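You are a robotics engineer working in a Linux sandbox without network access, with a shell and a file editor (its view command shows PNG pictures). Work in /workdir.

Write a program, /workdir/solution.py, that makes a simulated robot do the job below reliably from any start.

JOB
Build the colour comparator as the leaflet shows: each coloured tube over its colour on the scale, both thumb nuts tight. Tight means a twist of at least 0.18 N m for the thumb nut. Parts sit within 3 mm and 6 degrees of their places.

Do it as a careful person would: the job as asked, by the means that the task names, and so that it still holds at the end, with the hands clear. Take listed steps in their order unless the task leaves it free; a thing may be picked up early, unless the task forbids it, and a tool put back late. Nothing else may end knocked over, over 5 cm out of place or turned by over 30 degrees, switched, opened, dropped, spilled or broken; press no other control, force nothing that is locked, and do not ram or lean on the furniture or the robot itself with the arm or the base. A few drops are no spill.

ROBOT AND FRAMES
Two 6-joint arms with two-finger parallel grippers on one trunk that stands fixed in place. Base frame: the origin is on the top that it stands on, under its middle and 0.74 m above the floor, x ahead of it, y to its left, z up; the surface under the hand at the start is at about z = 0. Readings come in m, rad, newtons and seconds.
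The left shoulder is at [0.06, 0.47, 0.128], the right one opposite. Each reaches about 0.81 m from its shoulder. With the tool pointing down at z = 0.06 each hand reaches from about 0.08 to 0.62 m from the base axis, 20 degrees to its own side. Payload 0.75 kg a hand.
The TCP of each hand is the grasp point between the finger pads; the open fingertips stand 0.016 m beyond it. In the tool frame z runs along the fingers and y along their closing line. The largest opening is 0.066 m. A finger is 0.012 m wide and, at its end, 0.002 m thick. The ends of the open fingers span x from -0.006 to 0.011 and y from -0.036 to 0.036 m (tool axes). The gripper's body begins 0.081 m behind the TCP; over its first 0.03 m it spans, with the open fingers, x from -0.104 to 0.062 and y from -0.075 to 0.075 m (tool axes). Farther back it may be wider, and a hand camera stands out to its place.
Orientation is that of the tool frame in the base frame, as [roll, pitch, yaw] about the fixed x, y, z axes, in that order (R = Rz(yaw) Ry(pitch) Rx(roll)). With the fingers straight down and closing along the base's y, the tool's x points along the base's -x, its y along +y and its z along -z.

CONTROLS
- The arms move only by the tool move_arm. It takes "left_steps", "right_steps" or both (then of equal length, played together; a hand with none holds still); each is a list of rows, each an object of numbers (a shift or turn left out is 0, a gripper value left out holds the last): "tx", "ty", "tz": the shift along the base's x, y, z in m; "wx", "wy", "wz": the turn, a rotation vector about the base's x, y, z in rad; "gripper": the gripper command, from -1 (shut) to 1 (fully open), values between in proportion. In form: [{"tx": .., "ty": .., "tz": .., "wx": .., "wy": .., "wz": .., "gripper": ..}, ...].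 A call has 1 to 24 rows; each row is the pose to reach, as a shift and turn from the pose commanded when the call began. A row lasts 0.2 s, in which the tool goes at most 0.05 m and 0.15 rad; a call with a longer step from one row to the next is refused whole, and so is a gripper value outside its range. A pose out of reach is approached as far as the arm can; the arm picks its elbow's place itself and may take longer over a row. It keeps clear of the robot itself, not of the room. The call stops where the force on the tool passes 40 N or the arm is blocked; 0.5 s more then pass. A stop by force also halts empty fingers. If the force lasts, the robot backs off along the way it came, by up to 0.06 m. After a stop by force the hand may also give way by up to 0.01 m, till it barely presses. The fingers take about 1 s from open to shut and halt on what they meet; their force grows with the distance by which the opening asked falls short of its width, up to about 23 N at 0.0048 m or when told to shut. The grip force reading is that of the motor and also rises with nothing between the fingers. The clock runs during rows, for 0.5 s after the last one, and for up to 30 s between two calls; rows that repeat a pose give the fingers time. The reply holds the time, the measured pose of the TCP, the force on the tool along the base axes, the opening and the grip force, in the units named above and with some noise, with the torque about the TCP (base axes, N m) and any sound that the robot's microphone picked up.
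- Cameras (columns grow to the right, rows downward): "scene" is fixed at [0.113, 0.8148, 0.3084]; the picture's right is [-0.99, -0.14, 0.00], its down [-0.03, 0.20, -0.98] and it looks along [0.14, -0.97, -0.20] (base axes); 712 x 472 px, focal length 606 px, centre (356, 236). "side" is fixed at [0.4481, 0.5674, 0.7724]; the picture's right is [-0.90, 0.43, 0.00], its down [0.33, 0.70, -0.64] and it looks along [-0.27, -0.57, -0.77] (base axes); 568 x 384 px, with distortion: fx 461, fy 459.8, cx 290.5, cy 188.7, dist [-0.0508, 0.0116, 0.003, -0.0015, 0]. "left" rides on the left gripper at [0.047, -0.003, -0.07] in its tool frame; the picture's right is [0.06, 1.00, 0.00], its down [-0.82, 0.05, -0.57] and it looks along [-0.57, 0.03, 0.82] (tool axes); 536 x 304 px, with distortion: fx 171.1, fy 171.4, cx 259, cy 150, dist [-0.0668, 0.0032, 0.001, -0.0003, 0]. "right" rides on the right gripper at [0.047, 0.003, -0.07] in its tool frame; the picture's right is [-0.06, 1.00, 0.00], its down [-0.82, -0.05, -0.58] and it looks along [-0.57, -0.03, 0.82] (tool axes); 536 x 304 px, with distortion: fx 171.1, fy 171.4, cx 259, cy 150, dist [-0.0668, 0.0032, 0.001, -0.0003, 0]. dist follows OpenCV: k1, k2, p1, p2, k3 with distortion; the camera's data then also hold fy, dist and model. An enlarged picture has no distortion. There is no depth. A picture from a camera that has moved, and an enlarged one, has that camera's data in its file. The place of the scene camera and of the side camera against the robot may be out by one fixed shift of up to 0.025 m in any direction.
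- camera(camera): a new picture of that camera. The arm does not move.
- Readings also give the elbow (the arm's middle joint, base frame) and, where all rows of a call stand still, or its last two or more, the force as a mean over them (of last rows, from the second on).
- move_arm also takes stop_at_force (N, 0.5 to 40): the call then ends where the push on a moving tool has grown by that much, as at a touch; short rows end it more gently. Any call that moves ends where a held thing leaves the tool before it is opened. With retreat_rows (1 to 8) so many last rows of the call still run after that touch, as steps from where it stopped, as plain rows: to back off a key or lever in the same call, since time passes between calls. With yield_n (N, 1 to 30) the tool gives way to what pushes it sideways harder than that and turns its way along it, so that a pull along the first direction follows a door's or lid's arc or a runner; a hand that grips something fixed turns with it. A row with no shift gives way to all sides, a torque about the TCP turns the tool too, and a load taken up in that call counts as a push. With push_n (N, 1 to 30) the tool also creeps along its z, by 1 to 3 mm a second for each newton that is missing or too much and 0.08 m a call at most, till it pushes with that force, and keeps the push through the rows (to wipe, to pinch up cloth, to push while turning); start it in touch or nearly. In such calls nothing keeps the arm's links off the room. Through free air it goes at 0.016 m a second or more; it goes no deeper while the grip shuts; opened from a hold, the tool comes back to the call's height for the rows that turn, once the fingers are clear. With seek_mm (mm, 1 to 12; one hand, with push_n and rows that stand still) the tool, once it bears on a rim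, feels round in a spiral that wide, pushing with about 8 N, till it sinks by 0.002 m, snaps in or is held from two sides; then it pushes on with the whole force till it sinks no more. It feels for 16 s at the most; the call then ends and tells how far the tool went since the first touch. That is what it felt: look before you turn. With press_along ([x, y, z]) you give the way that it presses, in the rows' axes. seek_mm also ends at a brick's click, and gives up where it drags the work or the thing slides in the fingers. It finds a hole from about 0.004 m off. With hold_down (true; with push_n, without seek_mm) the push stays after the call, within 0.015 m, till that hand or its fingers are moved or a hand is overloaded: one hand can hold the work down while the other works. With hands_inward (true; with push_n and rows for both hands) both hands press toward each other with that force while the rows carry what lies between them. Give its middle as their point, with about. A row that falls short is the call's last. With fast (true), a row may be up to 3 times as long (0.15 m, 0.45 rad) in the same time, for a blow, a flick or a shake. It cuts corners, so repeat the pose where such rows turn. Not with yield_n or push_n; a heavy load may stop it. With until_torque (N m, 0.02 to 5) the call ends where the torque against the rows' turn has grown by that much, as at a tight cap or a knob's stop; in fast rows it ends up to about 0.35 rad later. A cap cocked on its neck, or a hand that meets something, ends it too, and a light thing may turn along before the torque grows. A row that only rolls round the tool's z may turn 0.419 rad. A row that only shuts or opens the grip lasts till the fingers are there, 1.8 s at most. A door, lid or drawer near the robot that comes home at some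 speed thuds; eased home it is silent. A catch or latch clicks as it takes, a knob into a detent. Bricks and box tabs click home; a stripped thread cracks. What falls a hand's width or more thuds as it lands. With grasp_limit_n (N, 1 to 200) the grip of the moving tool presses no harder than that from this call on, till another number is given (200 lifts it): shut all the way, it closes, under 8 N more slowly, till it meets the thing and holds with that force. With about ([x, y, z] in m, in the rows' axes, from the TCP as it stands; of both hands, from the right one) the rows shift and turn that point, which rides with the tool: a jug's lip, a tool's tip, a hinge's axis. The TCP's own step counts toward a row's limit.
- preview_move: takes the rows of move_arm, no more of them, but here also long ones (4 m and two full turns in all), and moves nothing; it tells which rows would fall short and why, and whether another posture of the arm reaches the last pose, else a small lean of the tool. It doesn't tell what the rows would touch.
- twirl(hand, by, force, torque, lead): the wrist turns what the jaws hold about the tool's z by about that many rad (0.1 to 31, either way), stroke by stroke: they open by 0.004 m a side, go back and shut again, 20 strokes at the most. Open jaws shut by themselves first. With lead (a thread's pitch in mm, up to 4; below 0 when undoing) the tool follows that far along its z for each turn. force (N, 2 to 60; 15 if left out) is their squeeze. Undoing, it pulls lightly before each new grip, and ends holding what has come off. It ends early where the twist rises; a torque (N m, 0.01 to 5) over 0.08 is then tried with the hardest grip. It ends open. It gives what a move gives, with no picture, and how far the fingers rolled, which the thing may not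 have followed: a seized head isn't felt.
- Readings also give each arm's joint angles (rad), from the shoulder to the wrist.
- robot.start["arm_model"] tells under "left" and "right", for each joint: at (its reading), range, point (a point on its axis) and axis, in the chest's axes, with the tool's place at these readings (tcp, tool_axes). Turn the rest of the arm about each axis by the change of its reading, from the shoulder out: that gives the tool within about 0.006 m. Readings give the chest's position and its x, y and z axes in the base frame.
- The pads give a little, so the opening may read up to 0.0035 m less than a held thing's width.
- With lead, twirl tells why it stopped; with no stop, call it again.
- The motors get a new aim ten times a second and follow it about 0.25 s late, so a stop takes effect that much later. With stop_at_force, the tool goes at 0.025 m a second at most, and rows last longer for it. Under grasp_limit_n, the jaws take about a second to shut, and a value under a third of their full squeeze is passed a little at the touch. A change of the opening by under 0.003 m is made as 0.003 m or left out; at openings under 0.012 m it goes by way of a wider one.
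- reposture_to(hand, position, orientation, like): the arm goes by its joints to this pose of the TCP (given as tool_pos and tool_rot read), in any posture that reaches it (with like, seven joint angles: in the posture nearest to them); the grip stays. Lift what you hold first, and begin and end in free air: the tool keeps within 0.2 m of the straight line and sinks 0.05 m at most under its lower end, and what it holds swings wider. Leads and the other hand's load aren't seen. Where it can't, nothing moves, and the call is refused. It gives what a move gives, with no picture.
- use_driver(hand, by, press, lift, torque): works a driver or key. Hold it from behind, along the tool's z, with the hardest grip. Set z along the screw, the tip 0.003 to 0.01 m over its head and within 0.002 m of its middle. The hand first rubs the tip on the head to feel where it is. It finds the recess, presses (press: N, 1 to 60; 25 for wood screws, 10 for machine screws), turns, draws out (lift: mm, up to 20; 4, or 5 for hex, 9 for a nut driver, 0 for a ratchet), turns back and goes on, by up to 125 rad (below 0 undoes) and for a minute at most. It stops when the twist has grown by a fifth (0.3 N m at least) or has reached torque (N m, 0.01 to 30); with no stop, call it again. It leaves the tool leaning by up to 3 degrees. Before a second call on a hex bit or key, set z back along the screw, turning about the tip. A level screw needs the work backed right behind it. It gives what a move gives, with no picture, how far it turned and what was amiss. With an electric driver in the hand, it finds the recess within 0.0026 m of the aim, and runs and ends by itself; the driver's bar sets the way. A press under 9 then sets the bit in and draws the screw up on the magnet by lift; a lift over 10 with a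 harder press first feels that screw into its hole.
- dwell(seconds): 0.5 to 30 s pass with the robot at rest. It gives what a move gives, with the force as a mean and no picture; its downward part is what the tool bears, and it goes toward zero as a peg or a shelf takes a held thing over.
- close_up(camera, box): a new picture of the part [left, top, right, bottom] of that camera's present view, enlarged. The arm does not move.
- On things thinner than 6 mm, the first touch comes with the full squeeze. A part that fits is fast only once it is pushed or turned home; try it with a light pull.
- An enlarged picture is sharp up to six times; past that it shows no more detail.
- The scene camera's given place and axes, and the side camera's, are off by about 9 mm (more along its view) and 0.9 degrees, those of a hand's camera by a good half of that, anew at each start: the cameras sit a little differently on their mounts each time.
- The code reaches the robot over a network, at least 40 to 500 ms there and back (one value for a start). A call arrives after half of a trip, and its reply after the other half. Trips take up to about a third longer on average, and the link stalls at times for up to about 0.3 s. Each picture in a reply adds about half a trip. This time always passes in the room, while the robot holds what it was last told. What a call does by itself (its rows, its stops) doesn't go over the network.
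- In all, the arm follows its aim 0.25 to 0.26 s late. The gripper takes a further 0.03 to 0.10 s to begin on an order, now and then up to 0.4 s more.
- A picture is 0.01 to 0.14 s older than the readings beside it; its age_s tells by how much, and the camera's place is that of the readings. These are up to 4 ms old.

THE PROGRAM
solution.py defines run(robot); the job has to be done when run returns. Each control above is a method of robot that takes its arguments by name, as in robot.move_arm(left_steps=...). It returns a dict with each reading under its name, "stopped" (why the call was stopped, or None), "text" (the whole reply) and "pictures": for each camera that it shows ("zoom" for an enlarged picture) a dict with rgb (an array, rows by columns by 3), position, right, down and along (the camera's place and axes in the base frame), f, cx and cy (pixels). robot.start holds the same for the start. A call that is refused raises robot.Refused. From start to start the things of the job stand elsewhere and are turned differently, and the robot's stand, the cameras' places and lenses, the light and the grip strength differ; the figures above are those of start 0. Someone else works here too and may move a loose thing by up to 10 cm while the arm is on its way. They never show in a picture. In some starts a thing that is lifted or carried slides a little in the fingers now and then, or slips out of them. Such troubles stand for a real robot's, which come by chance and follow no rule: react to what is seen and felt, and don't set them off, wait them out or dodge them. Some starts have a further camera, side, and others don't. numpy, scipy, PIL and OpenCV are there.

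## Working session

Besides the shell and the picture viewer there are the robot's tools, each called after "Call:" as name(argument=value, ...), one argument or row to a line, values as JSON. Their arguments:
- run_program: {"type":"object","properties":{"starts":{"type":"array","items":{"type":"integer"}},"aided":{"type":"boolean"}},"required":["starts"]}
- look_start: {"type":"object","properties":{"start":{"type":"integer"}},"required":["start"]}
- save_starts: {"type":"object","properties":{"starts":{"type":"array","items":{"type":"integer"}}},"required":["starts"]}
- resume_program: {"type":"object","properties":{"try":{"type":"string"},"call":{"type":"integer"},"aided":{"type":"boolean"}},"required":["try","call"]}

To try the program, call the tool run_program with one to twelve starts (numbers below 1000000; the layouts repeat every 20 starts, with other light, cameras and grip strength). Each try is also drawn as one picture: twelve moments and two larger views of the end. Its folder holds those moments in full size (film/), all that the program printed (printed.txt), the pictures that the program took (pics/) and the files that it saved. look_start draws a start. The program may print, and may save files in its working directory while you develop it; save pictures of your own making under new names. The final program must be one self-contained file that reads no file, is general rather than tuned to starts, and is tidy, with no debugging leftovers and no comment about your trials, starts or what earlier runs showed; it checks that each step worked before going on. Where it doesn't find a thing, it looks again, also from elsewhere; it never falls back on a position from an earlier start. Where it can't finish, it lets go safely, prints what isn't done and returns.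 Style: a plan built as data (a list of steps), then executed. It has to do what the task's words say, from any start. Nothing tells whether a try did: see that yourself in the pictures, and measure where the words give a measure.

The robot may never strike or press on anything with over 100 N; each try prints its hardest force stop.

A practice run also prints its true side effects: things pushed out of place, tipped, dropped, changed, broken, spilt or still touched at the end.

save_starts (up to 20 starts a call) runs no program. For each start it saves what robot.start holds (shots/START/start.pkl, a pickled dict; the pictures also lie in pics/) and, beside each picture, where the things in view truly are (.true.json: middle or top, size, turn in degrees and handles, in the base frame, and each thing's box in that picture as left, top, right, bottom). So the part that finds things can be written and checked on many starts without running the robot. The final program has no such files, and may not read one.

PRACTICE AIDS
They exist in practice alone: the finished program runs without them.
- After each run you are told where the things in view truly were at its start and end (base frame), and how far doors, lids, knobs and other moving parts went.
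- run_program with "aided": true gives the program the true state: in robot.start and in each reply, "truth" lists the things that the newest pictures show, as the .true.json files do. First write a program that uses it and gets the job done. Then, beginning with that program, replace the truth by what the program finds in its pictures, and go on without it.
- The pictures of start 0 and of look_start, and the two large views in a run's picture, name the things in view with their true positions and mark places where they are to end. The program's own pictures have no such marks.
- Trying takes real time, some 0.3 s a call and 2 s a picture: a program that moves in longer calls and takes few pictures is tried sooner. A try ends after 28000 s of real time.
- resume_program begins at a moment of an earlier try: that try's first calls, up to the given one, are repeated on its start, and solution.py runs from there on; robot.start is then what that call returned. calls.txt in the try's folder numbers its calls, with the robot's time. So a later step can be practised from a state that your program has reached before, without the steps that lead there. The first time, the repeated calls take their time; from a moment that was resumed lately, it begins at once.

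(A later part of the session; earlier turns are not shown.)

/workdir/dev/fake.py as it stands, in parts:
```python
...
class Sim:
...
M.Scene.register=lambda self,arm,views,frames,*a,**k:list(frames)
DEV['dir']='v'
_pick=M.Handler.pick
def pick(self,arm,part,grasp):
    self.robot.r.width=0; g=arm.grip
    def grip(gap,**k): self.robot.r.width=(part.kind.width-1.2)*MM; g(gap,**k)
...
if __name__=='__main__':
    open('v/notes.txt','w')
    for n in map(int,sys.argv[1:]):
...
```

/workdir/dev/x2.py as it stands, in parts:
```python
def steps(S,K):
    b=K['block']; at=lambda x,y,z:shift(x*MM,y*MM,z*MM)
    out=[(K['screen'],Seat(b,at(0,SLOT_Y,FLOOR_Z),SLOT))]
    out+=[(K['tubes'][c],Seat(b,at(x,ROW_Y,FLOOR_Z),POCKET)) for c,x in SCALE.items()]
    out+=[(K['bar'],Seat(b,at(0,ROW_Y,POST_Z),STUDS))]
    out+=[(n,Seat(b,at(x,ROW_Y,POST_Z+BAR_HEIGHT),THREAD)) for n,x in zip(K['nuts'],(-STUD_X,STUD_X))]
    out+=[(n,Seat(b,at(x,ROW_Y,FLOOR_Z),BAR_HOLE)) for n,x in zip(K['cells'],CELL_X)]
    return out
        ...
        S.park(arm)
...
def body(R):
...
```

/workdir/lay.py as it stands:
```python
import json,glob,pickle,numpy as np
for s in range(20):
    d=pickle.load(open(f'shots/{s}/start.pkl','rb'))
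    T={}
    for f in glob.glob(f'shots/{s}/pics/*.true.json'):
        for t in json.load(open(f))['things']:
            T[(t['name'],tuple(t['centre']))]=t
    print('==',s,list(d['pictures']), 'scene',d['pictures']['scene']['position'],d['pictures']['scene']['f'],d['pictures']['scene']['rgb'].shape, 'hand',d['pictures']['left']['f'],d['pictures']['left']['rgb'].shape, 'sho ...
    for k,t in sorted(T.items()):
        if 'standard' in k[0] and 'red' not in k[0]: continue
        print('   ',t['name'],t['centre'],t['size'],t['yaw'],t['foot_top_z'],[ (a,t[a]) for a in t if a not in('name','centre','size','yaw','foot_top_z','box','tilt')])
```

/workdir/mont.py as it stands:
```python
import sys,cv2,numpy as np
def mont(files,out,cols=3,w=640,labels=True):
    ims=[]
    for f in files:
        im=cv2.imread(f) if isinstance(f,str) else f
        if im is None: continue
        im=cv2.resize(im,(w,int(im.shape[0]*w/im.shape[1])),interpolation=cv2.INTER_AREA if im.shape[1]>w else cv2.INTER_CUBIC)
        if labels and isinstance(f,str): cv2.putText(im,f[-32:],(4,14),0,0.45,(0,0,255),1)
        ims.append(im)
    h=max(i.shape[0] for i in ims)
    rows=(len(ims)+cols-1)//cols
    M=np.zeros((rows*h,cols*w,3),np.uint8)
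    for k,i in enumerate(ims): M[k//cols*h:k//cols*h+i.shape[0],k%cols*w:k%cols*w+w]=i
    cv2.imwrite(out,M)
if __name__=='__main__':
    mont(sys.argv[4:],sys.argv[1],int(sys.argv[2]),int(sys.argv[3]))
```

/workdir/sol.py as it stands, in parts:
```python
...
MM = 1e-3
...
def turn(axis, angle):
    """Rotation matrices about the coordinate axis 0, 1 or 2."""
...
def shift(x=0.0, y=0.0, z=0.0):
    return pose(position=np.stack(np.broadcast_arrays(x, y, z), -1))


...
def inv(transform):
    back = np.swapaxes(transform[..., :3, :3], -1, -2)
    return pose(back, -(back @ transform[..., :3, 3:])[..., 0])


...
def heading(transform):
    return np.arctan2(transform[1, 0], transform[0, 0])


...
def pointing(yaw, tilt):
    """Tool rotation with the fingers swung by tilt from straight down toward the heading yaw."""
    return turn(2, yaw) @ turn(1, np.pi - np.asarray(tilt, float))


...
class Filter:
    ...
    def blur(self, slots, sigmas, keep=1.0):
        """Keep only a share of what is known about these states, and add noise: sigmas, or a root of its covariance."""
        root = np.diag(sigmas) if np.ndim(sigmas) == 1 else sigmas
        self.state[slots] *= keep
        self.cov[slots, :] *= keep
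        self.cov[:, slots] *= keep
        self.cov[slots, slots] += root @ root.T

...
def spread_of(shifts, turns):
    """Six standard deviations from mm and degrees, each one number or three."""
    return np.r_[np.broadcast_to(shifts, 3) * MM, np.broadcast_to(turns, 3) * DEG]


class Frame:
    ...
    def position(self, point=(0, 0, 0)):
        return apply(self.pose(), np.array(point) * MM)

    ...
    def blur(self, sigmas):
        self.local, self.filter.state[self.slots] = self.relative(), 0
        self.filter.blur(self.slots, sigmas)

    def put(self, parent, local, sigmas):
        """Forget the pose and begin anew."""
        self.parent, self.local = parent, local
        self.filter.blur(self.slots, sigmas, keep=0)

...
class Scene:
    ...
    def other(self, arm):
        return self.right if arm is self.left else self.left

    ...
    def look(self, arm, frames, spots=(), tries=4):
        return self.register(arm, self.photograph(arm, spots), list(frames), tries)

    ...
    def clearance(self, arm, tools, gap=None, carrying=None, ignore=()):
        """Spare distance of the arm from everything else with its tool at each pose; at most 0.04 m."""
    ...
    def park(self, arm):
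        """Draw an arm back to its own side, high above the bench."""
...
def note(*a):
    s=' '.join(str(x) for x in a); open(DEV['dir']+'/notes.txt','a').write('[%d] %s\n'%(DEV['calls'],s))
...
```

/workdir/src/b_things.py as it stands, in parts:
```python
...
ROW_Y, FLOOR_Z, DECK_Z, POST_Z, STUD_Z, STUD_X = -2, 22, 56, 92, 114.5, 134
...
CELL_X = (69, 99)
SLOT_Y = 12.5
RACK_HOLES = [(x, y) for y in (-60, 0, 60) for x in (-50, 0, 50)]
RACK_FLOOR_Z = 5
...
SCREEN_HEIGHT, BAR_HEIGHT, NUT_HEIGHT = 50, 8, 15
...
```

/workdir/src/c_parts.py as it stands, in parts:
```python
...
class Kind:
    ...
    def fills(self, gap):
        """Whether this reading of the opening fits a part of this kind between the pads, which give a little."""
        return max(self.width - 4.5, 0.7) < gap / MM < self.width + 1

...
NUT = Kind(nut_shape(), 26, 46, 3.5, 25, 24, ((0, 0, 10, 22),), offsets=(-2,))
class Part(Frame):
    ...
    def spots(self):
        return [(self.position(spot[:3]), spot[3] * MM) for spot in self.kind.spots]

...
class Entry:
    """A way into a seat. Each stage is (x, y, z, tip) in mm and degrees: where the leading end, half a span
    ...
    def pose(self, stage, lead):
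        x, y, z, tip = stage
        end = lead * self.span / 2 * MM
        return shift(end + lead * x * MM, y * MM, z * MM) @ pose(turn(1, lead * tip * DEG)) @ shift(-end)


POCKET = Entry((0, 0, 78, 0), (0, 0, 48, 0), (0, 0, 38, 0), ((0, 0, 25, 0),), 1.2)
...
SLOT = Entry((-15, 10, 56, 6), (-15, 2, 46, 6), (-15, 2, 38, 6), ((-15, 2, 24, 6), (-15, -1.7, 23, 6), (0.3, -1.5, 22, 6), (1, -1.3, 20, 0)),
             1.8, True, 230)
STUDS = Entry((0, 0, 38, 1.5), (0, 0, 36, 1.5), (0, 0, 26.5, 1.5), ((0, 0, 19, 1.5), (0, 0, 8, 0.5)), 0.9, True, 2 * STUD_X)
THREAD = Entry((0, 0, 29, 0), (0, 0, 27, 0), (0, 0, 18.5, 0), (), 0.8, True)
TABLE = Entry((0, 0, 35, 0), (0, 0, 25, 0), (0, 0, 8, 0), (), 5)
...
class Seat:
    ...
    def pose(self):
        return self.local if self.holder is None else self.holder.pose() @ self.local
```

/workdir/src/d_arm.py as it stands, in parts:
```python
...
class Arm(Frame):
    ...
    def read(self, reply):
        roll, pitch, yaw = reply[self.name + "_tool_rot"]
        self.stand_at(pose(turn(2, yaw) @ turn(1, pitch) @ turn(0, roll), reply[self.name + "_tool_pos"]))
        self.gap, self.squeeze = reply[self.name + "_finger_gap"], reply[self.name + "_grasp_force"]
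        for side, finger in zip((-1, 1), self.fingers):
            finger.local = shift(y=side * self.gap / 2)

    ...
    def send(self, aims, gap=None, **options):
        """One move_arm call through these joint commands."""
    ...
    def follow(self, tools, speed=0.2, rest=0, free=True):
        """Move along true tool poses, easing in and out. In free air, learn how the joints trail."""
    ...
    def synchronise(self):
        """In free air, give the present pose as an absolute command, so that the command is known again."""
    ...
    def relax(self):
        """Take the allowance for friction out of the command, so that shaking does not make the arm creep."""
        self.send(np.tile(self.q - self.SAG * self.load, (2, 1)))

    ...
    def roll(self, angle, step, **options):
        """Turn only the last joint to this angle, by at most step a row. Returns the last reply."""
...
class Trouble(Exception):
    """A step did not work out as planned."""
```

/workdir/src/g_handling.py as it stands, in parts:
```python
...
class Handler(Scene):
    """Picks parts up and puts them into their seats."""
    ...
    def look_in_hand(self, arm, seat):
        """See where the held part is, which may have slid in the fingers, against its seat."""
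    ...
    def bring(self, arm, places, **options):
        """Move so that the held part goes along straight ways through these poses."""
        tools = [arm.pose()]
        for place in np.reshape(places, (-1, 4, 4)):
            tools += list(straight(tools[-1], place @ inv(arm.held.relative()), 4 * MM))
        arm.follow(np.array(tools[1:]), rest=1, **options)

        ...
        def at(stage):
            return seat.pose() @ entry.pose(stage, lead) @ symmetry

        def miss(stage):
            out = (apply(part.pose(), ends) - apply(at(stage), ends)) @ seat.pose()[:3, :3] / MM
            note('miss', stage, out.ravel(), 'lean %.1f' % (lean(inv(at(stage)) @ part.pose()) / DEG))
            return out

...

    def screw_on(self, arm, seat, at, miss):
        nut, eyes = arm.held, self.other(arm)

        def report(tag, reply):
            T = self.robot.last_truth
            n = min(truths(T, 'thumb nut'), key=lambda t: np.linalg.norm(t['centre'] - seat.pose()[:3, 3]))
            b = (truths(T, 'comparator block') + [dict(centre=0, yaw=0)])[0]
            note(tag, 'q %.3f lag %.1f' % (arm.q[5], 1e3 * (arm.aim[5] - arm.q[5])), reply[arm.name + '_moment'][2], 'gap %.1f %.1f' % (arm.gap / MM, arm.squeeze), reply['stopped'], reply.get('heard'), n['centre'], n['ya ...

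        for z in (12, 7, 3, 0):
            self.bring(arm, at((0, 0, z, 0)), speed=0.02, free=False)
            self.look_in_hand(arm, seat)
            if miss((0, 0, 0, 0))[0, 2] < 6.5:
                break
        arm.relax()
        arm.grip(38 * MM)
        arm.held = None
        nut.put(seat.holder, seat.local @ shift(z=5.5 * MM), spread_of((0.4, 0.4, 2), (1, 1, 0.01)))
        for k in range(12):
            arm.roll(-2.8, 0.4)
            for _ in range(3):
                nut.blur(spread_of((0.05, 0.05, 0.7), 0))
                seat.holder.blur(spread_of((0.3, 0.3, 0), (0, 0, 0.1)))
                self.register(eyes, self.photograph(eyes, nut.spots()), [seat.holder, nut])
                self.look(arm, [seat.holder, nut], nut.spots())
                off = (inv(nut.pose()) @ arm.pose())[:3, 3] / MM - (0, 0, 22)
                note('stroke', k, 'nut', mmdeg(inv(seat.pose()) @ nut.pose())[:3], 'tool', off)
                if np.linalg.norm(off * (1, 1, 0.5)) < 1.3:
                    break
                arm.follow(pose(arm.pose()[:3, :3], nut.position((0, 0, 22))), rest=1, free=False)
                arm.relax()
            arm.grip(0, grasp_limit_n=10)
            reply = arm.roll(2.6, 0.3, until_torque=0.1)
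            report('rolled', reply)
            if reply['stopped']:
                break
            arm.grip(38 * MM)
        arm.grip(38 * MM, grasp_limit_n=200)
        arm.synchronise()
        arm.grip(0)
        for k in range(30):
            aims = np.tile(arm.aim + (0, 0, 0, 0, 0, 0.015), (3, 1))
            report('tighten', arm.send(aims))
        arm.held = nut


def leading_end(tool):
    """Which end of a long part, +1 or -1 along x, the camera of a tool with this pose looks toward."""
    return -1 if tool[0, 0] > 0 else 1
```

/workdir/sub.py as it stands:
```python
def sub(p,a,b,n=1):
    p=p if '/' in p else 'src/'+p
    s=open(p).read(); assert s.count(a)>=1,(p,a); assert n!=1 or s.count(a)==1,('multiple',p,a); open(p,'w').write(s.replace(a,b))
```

```bash
cd /workdir && python3 - <<'EOF'
from sub import sub
f='g_handling.py'
s=open('src/'+f).read(); a=s.index("    def screw_on("); b=s.index("def leading_end")
s=s[:a]+'''    def screw_on(self, arm, seat, at, miss):
        nut = arm.held
        for z in (11, 5, 1, -2):
            self.bring(arm, at((0, 0, z, 0)), speed=0.02, free=False)
            self.look_in_hand(arm, seat)
            if miss((0, 0, 0, 0))[0, 2] < THREAD_START + 1.5:
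                break
        else:
            raise Trouble("the nut did not slip onto its stud")
        arm.relax()
        arm.grip(38 * MM)
        arm.held = None
        nut.put(seat.holder, seat.local @ shift(z=THREAD_START * MM), spread_of((0.4, 0.4, 1), (1, 1, 0.01)))
        self.park(self.other(arm))
        self.tighten(arm, nut, seat)
        arm.held = nut

    def free_roll(self, arm, nut):
        """The lowest and highest angle to which the wrist can roll from where it is."""
        angles = np.linspace(-2.8, 2.8, 29)
        tools = arm.pose() @ pose(turn(2, angles - arm.q[5]))
        blocked = angles[self.clearance(arm, tools, ignore=[nut, nut.parent] + [t for t in self.things if t.parent is nut.parent]) < 10 * MM]
        return max([-2.8, *(blocked[blocked < arm.q[5]] + 0.2)]), min([2.8, *(blocked[blocked > arm.q[5]] - 0.2)])

    def centre_on(self, arm, nut):
        """Bring the open fingers round the nut's head, with the wrist's axis on the stud."""
        for attempt in range(4):
            nut.blur(spread_of((0.05, 0.05, 0.7), 0))
            nut.parent.blur(spread_of((0.5, 0.5, 0), (0, 0, 0.15)))
            if nut not in self.look(arm, [nut.parent, nut], nut.spots()):
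                raise Trouble("the nut is not on its stud")
            goal = nut.position((0, 0, 22))
            note('centre', (arm.position() - goal) / MM)
            if np.linalg.norm((arm.position() - goal) * (1, 1, 0.5)) < (1.3 + 0.3 * attempt) * MM:
                return
            arm.follow(pose(pointing(heading(arm.pose()) + np.pi, 0), goal), rest=1, free=False)
            arm.relax()

    def tighten(self, arm, nut, seat):
        """Run the nut down with a light grip, stroke by stroke, then pull it tight with the full grip."""
        first, last = self.free_roll(arm, nut)
        frictions, turned = [], 0
        while True:
            arm.roll(first, 0.4)
            self.centre_on(arm, nut)
            arm.grip(0, grasp_limit_n=10)
            if not NUT.fills(arm.gap):
                raise Trouble("the fingers missed the nut")
            reply = arm.roll(last, 0.3, until_torque=0.1)
            turned += arm.q[5] - first
            height = (inv(seat.pose()) @ nut.pose())[2, 3] / MM
            note('stroke', 'turned %.1f height %.1f' % (turned, height), reply[arm.name + "_moment"][2], reply['stopped'])
            arm.grip(38 * MM, grasp_limit_n=200)
            if reply["stopped"]:
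                arm.synchronise()
                if height < 2.5:
                    break
            else:
                frictions.append(reply[arm.name + "_moment"][2])
            if turned > 70:
                raise Trouble("the nut does not run down")
        for _ in range(3):
            arm.roll(first + self.random.uniform(0, 0.5), 0.4)
            self.centre_on(arm, nut)
            arm.grip(0)
            twists = [0, 0]
            for _ in range(25):
                reply = arm.send(np.tile(arm.aim + (0, 0, 0, 0, 0, 0.03), (2, 1)))
                twists.append(reply[arm.name + "_moment"][2] - np.median(frictions or [0.06]))
                if np.mean(twists[-2:]) > 0.255:
                    break
            note('twists', np.array(twists), 'friction', np.median(frictions or [0.06]))
            arm.relax()
            if np.convolve(twists, (0.5, 0.5)).max() > 0.22:
                return
            arm.grip(38 * MM)
        raise Trouble("the nut did not come tight")


'''+s[b:]
open('src/'+f,'w').write(s)
sub('b_things.py',"SLOT_Y = 12.5\n","SLOT_Y, BAR_Z, THREAD_START = 12.5, 93.5, 6\n")
sub('dev/x2.py',"at(0,ROW_Y,POST_Z)","at(0,ROW_Y,BAR_Z)"); sub('dev/x2.py',"POST_Z+BAR_HEIGHT","BAR_Z+BAR_HEIGHT")
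sub('dev/x2.py',"SKIP=('red','orange','yellow','green','teal','blue','cell','purple','screen')","SKIP=()")
f='c_parts.py'
sub(f,"BAR_HOLE = Entry((0, 0, 101, 0), (0, 0, 92, 0), (0, 0, 82, 0), ((0, 0, 69, 0), (0, 0, 40, 0), (0, 0, 24, 0)), 1.3)","BAR_HOLE = Entry((0, 0, 102, 0), (0, 0, 94, 0), (0, 0, 84, 0), ((0, 0, 69, 0), (0, 0, 24, 0)), 1.3)")
sub(f,"STUDS = Entry((0, 0, 38, 1.5), (0, 0, 36, 1.5), (0, 0, 26.5, 1.5), ((0, 0, 19, 1.5), (0, 0, 8, 0.5))","STUDS = Entry((0, 0, 36, 1.5), (0, 0, 34, 1.5), (0, 0, 25, 1.5), ((0, 0, 17.5, 1.5), (0, 0, 7, 0.5))")
sub(f,"THREAD = Entry((0, 0, 29, 0), (0, 0, 27, 0), (0, 0, 18.5, 0), (), 0.8","THREAD = Entry((0, 0, 28, 0), (0, 0, 26, 0), (0, 0, 17, 0), (), 1.0")
sub('dev/fake.py',"DEV['dir']='v'\n","DEV['dir']='v'\nM.Handler.tighten=lambda self,arm,nut,seat:note('relay? roll range',np.array(self.free_roll(arm,nut)))\n")
EOF
python3 build.py aided x2 && export OMP_NUM_THREADS=1 OPENBLAS_NUM_THREADS=1 && cat > fakeall.sh <<'EOF'
#!/bin/bash
export OMP_NUM_THREADS=1 OPENBLAS_NUM_THREADS=1
mkdir -p v/f0 v/f1
a=(); b=(); i=0; for n in "$@"; do if ((i++%2)); then b+=($n); else a+=($n); fi; done
FD=v/f0 python3 dev/fake.py ${a[@]} > v/f0/out.txt 2>&1 & FD=v/f1 python3 dev/fake.py ${b[@]} > v/f1/out.txt 2>&1; wait
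grep -h -A8 Traceback v/f?/out.txt
python3 - <<'PY'
import re
for d in('v/f0','v/f1'):
    out=''
    for l in open(d+'/notes.txt'):
        l=l.split('] ',1)[1].strip()
        if l.startswith('####'): out+='\n'+l.split()[-1]+':'
        elif l.startswith('=='):
            w=l.split(); out+=' %s/%s%s/%s'%(w[1][:3],w[2][0].upper(),w[6] if w[6]!='0' else '',w[4])
            if w[1] in('screen','bar'): out+='@'+l.split('[')[1].split()[0]
        elif l.startswith('TROUBLE'): out+=' !!'+l[8:]+'!!'
        elif l.startswith('relay? '): out+='' if '-2.8  2.8' in l else ' roll'+l[17:]
        elif l.startswith('relay'): out+=' RELAY'
    print(out)
PY
EOF
chmod +x fakeall.sh; sed -i "s#DEV\['dir'\]='v'#DEV['dir']=os.environ.get('FD','v')#; s#open('v/notes.txt','w')#open(DEV['dir']+'/notes.txt','w')#" dev/fake.py; time ./fakeall.sh $(seq 0 19)
```

```text
0: scr/R/1.7@2. red/L/1.7 ora/L/1.7 yel/L/1.7 gre/L/1.8 tea/L15/2.0 blu/L15/1.9 pur/L15/2.1 bar/R/1.2@-2. RELAY nut/R/2.5 nut/L/2.7 nut/R/2.7 cel/L30/1.4 cel/L45/3.0
2: scr/R/1.7@2. red/L30/2.8 ora/L15/2.2 yel/L15/2.4 gre/L15/2.1 tea/L15/2.0 blu/L15/1.9 pur/L/1.8 bar/R/1.2@2. nut/R/2.7 RELAY nut/R/2.5 nut/L/2.7 cel/L15/0.7 cel/L15/0.9
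4: scr/R/1.7@2. red/L/1.7 ora/L/1.7 yel/L/1.8 gre/L15/2.0 tea/L15/1.9 blu/L30/2.6 pur/L30/2.6 bar/R/1.2@-2. nut/R/2.7 nut/R/2.8 cel/L45/2.5 cel/R45/2.6
6: !!no arm can bring the screen to its place!! red/L/1.7 ora/L/1.7 yel/L/1.7 gre/L/1.7 tea/L/1.7 blu/L/1.6 pur/L/1.7 bar/L/1.3@2. RELAY nut/R/2.5 nut/L/2.7 !!no arm can bring the nut to its place!! cel/L15/0.7 cel/L15/1.0
8: scr/R/1.8@2. red/L/1.7 ora/L/1.8 yel/L/1.7 gre/L/1.8 tea/L15/1.9 blu/L15/1.9 pur/L15/2.2 bar/R/1.2@-2. nut/R/2.8 nut/R/2.7 cel/L30/1.7 cel/R45/2.8
10: scr/R/1.8@2. red/L15/1.7 ora/L/1.8 yel/L/1.7 gre/L/1.7 tea/L/1.6 blu/L/1.6 pur/L/1.6 bar/R/1.3@-2. nut/R/2.8 RELAY nut/R/2.5 nut/L/2.7 cel/L/0.4 cel/L/0.5
12: scr/R/1.7@2. red/L/1.7 ora/L/1.7 yel/L/1.7 gre/L/1.7 tea/L/1.7 blu/L15/1.8 pur/L15/1.9 bar/R/1.2@-2. RELAY nut/R/2.5 !!the right arm found no free way!!
14: scr/R/1.8@2. red/L15/2.2 ora/L15/2.0 yel/L/2.1 gre/L/1.8 tea/L/1.7 blu/L/1.6 pur/L/1.6 bar/R/1.2@2. nut/R/2.7 RELAY nut/R/2.5 nut/L/2.7 cel/L/0.5 cel/L/0.6
16: scr/R/1.7@2. red/L30/2.9 ora/L30/2.7 yel/L15/2.7 gre/L15/2.0 tea/L15/1.9 blu/L/1.7 pur/L/1.7 bar/R/1.3@-2. nut/R/2.7 RELAY nut/R/2.4 nut/L/2.7 cel/L/0.5 cel/L/0.5
18: scr/R/1.7@2. red/L/1.7 ora/L/1.7 yel/L/1.7 gre/L/1.7 tea/L/1.7 blu/L/1.6 pur/L/1.8 bar/R/1.2@-2. nut/L/2.7 nut/R/2.7 cel/L15/0.8 cel/L30/1.6

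1: scr/R/1.7@2. red/L/1.7 ora/L/1.7 yel/L/1.7 gre/L/1.7 tea/L/1.9 blu/L15/1.9 pur/L15/2.0 bar/R/1.2@-2. RELAY nut/R/2.5 nut/L/2.7 nut/R/2.7 cel/L30/1.6 cel/R45/2.6
3: scr/R/1.7@2. red/L/1.8 ora/L/1.8 yel/L/1.7 gre/L/1.8 tea/L/1.9 blu/L15/1.9 pur/L15/2.0 bar/R/1.2@-2. RELAY nut/R/2.4 nut/L/2.7 nut/R/2.7 cel/L30/1.3 cel/R45/2.8
5: scr/R30/2.7@-2.27 red/L15/1.7 ora/L/1.8 yel/L/1.7 gre/L/1.7 tea/L/1.7 blu/L/1.6 pur/L/1.7 bar/R30/2.2@2.27 RELAY nut/R/2.4 nut/L/2.7 nut/R/2.7 cel/L/0.5 cel/L/0.6
7: scr/R/1.7@2. red/L15/1.7 ora/L/1.7 yel/L/1.7 gre/L/1.7 tea/L/1.7 blu/L/1.6 pur/L/1.7 bar/R/1.2@-2. RELAY nut/R/2.5 !!the right arm found no free way!!
9: scr/R/1.7@2. red/L/1.7 ora/L/1.7 yel/L/1.7 gre/L/1.7 tea/L/1.7 blu/L15/1.9 pur/L15/2.0 bar/R/1.2@-2. nut/R/2.9 nut/R/2.7 cel/L30/1.3 cel/R45/2.8
11: scr/R/1.7@2. red/L30/2.8 ora/L30/2.6 yel/L15/2.3 gre/L15/2.0 tea/L15/1.9 blu/L/1.7 pur/L/1.7 bar/R/1.2@2. nut/R/2.8 RELAY nut/R/2.5 nut/L/2.7 cel/L/0.5 cel/L/0.6
13: scr/R/1.7@2. red/L30/2.5 ora/L15/2.1 yel/L15/2.2 gre/L15/1.9 tea/L15/1.9 blu/L15/1.8 pur/L/1.8 bar/R/1.2@-2. nut/R/3.0 nut/R/2.7 roll [-2.8 -2.2] cel/L15/0.7 cel/L15/0.9
15: scr/R/1.7@2. red/L15/1.7 ora/L15/1.9 yel/L/1.8 gre/L/1.7 tea/L/1.7 blu/L/1.6 pur/L/1.6 bar/R/1.2@-2. nut/R/2.7 !!no arm can bring the nut to its place!! cel/L/0.5 cel/L/0.6
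17: scr/R10/2.0@3.36 red/L/1.7 ora/L/1.7 yel/L/1.7 gre/L/1.7 tea/L/1.7 blu/L/1.6 pur/L/1.7 bar/R/1.4@2. RELAY nut/R/2.5 nut/L/2.7 nut/R/2.7 cel/L30/1.3 cel/L30/1.6
19: scr/R/1.7@2. red/L15/1.8 ora/L15/2.0 yel/L15/2.3 gre/L15/2.0 tea/L15/1.9 blu/L15/1.9 pur/L15/1.9 bar/R/1.2@-2. nut/R/2.7 !!no arm can bring the nut to its place!! cel/L15/0.7 cel/L30/2.1
real	2m39.057s
user	5m7.166s
sys	0m3.829s
```

```bash
cd /workdir && python3 lay.py 2>/dev/null | awk '/^== (6|13|15|19|7|12|5|17) /{p=1;print $1,$2;next} /^==/{p=0} p' | grep -v -E 'cell|red |rest' | cut -c1-75; grep -B12 'no free way' v/f0/notes.txt | cut -c1-150 | tail -14;  python3 mont.py v/a.png 2 700 shots/6/pics/000_s*.png shots/13/pics/000_s*.png
```

```text
== 5
    comparator block [0.323, 0.108, 0.057] [0.3, 0.076, 0.114] -127.0 [0.0,
    milky screen [0.341, -0.205, 0.029] [0.23, 0.003, 0.05] -180.0 [0.004, 
    thumb nut [0.414, -0.364, 0.008] [0.026, 0.026, 0.015] 14.0 [0.0, 0.015
    thumb nut [0.426, -0.075, 0.008] [0.026, 0.026, 0.015] 170.0 [0.0, 0.01
    top bar [0.341, -0.157, 0.018] [0.294, 0.03, 0.008] -180.0 [0.014, 0.02
    tube block [0.367, 0.375, 0.014] [0.15, 0.164, 0.027] -84.0 [0.0, 0.027
== 6
    comparator block [0.426, 0.161, 0.057] [0.3, 0.076, 0.114] -90.0 [0.0, 
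    milky screen [0.252, -0.119, 0.029] [0.23, 0.003, 0.05] -158.0 [0.004, 
    thumb nut [0.196, -0.21, 0.008] [0.026, 0.026, 0.015] -132.0 [0.0, 0.01
    thumb nut [0.241, -0.289, 0.008] [0.026, 0.026, 0.015] 47.0 [0.0, 0.015
    top bar [0.234, -0.075, 0.018] [0.294, 0.03, 0.008] -158.0 [0.014, 0.02
    tube block [0.263, 0.214, 0.014] [0.15, 0.164, 0.027] -109.0 [0.0, 0.02
== 7
    comparator block [0.207, 0.013, 0.057] [0.3, 0.076, 0.114] -134.0 [0.0,
    leaflet [0.567, 0.063, 0.133] [0.42, 0.193, 0.265] -88.0 [0.0, 0.265] [
    milky screen [0.262, -0.331, 0.029] [0.23, 0.003, 0.05] 166.0 [0.004, 0
    thumb nut [0.26, -0.414, 0.008] [0.026, 0.026, 0.015] 142.0 [0.0, 0.015
    thumb nut [0.281, -0.16, 0.008] [0.026, 0.026, 0.015] 101.0 [0.0, 0.015
    top bar [0.274, -0.284, 0.018] [0.294, 0.03, 0.008] 166.0 [0.014, 0.022
    tube block [0.253, 0.272, 0.014] [0.15, 0.164, 0.027] -74.0 [0.0, 0.027
== 12
    comparator block [0.232, -0.045, 0.057] [0.3, 0.076, 0.114] -87.0 [0.0,
    leaflet [0.517, 0.065, 0.133] [0.42, 0.193, 0.265] -84.0 [0.0, 0.265] [
    milky screen [0.175, -0.304, 0.029] [0.23, 0.003, 0.05] 176.0 [0.004, 0
    thumb nut [0.032, -0.136, 0.008] [0.026, 0.026, 0.015] -56.0 [0.0, 0.01
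    thumb nut [0.153, -0.134, 0.008] [0.026, 0.026, 0.015] -24.0 [0.0, 0.01
    top bar [0.178, -0.256, 0.018] [0.294, 0.03, 0.008] 176.0 [0.014, 0.022
    tube block [0.28, 0.226, 0.014] [0.15, 0.164, 0.027] -99.0 [0.0, 0.027]
== 13
    comparator block [0.288, -0.038, 0.057] [0.3, 0.076, 0.114] 178.0 [0.0,
    milky screen [0.365, -0.351, 0.029] [0.23, 0.003, 0.05] 173.0 [0.004, 0
    thumb nut [0.331, -0.14, 0.008] [0.026, 0.026, 0.015] 31.0 [0.0, 0.015]
    thumb nut [0.39, -0.154, 0.008] [0.026, 0.026, 0.015] -121.0 [0.0, 0.01
    top bar [0.371, -0.303, 0.018] [0.294, 0.03, 0.008] 173.0 [0.014, 0.022
    tube block [0.421, 0.198, 0.014] [0.15, 0.164, 0.027] -61.0 [0.0, 0.027
== 15
    comparator block [0.227, 0.019, 0.057] [0.3, 0.076, 0.114] 133.0 [0.0, 
    milky screen [0.341, -0.282, 0.029] [0.23, 0.003, 0.05] -161.0 [0.004, 
    thumb nut [0.285, -0.374, 0.008] [0.026, 0.026, 0.015] -143.0 [0.0, 0.0
    thumb nut [0.422, 0.002, 0.008] [0.026, 0.026, 0.015] 162.0 [0.0, 0.015
    top bar [0.325, -0.237, 0.018] [0.294, 0.03, 0.008] -161.0 [0.014, 0.02
    tube block [0.451, 0.31, 0.014] [0.15, 0.164, 0.027] -79.0 [0.0, 0.027]
== 17
    comparator block [0.308, 0.032, 0.057] [0.3, 0.076, 0.114] -63.0 [0.0, 
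    leaflet [0.547, -0.077, 0.133] [0.42, 0.193, 0.265] -90.0 [0.0, 0.265] 
    milky screen [0.247, -0.26, 0.029] [0.23, 0.003, 0.05] -180.0 [0.004, 0
    thumb nut [0.243, -0.313, 0.008] [0.026, 0.026, 0.015] -163.0 [0.0, 0.0
    thumb nut [0.254, -0.428, 0.008] [0.026, 0.026, 0.015] -117.0 [0.0, 0.0
    top bar [0.246, -0.212, 0.018] [0.294, 0.03, 0.008] -180.0 [0.014, 0.02
== 19
    comparator block [0.258, -0.063, 0.057] [0.3, 0.076, 0.114] -168.0 [0.0
    milky screen [0.299, -0.354, 0.029] [0.23, 0.003, 0.05] 175.0 [0.004, 0
    thumb nut [0.229, -0.235, 0.008] [0.026, 0.026, 0.015] -151.0 [0.0, 0.0
    thumb nut [0.489, -0.018, 0.008] [0.026, 0.026, 0.015] -43.0 [0.0, 0.01
    top bar [0.304, -0.306, 0.018] [0.294, 0.03, 0.008] 175.0 [0.014, 0.022
    tube block [0.312, 0.221, 0.014] [0.15, 0.164, 0.027] -92.0 [0.0, 0.027
[1662] miss (0, 0, 36, 1.5) [-0.   -0.01  0.   -0.    0.01 -0.  ] lean 0.0
[1664] miss (0, 0, 25, 1.5) [-0.   -0.07  0.   -0.    0.05 -0.  ] lean 0.0
[1664] miss (0, 0, 25, 1.5) [-0.   -0.07  0.   -0.    0.05 -0.  ] lean 0.0
[1665] miss (0, 0, 17.5, 1.5) [-0.01 -0.11  0.   -0.01  0.08 -0.01] lean 0.0
[1666] miss (0, 0, 7, 0.5) [ 0.02 -0.01 -0.5   0.02 -0.   -0.29] lean 0.0
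[1668] miss (0, 0, 0, 0) [ 0.   -0.   -3.    0.    0.01 -3.  ] lean 0.0
[1671] seated True [0. 0. 0. 0. 0. 0.]
[1671] relay nut 5.2 [0.1  0.08 0.  ]
[1671] == nut right strain 2.5 tilt 0 at [-0.   0.  19.5]
[1676] grasp err [ 0.01  0.01 -0.   -0.    0.    0.  ]
[1677] gap 24.8 0.1
[1678] in hand [-0.01  0.    0.    0.   -0.    0.  ] gap 24.8
[1678] TROUBLE the right arm found no free way
```

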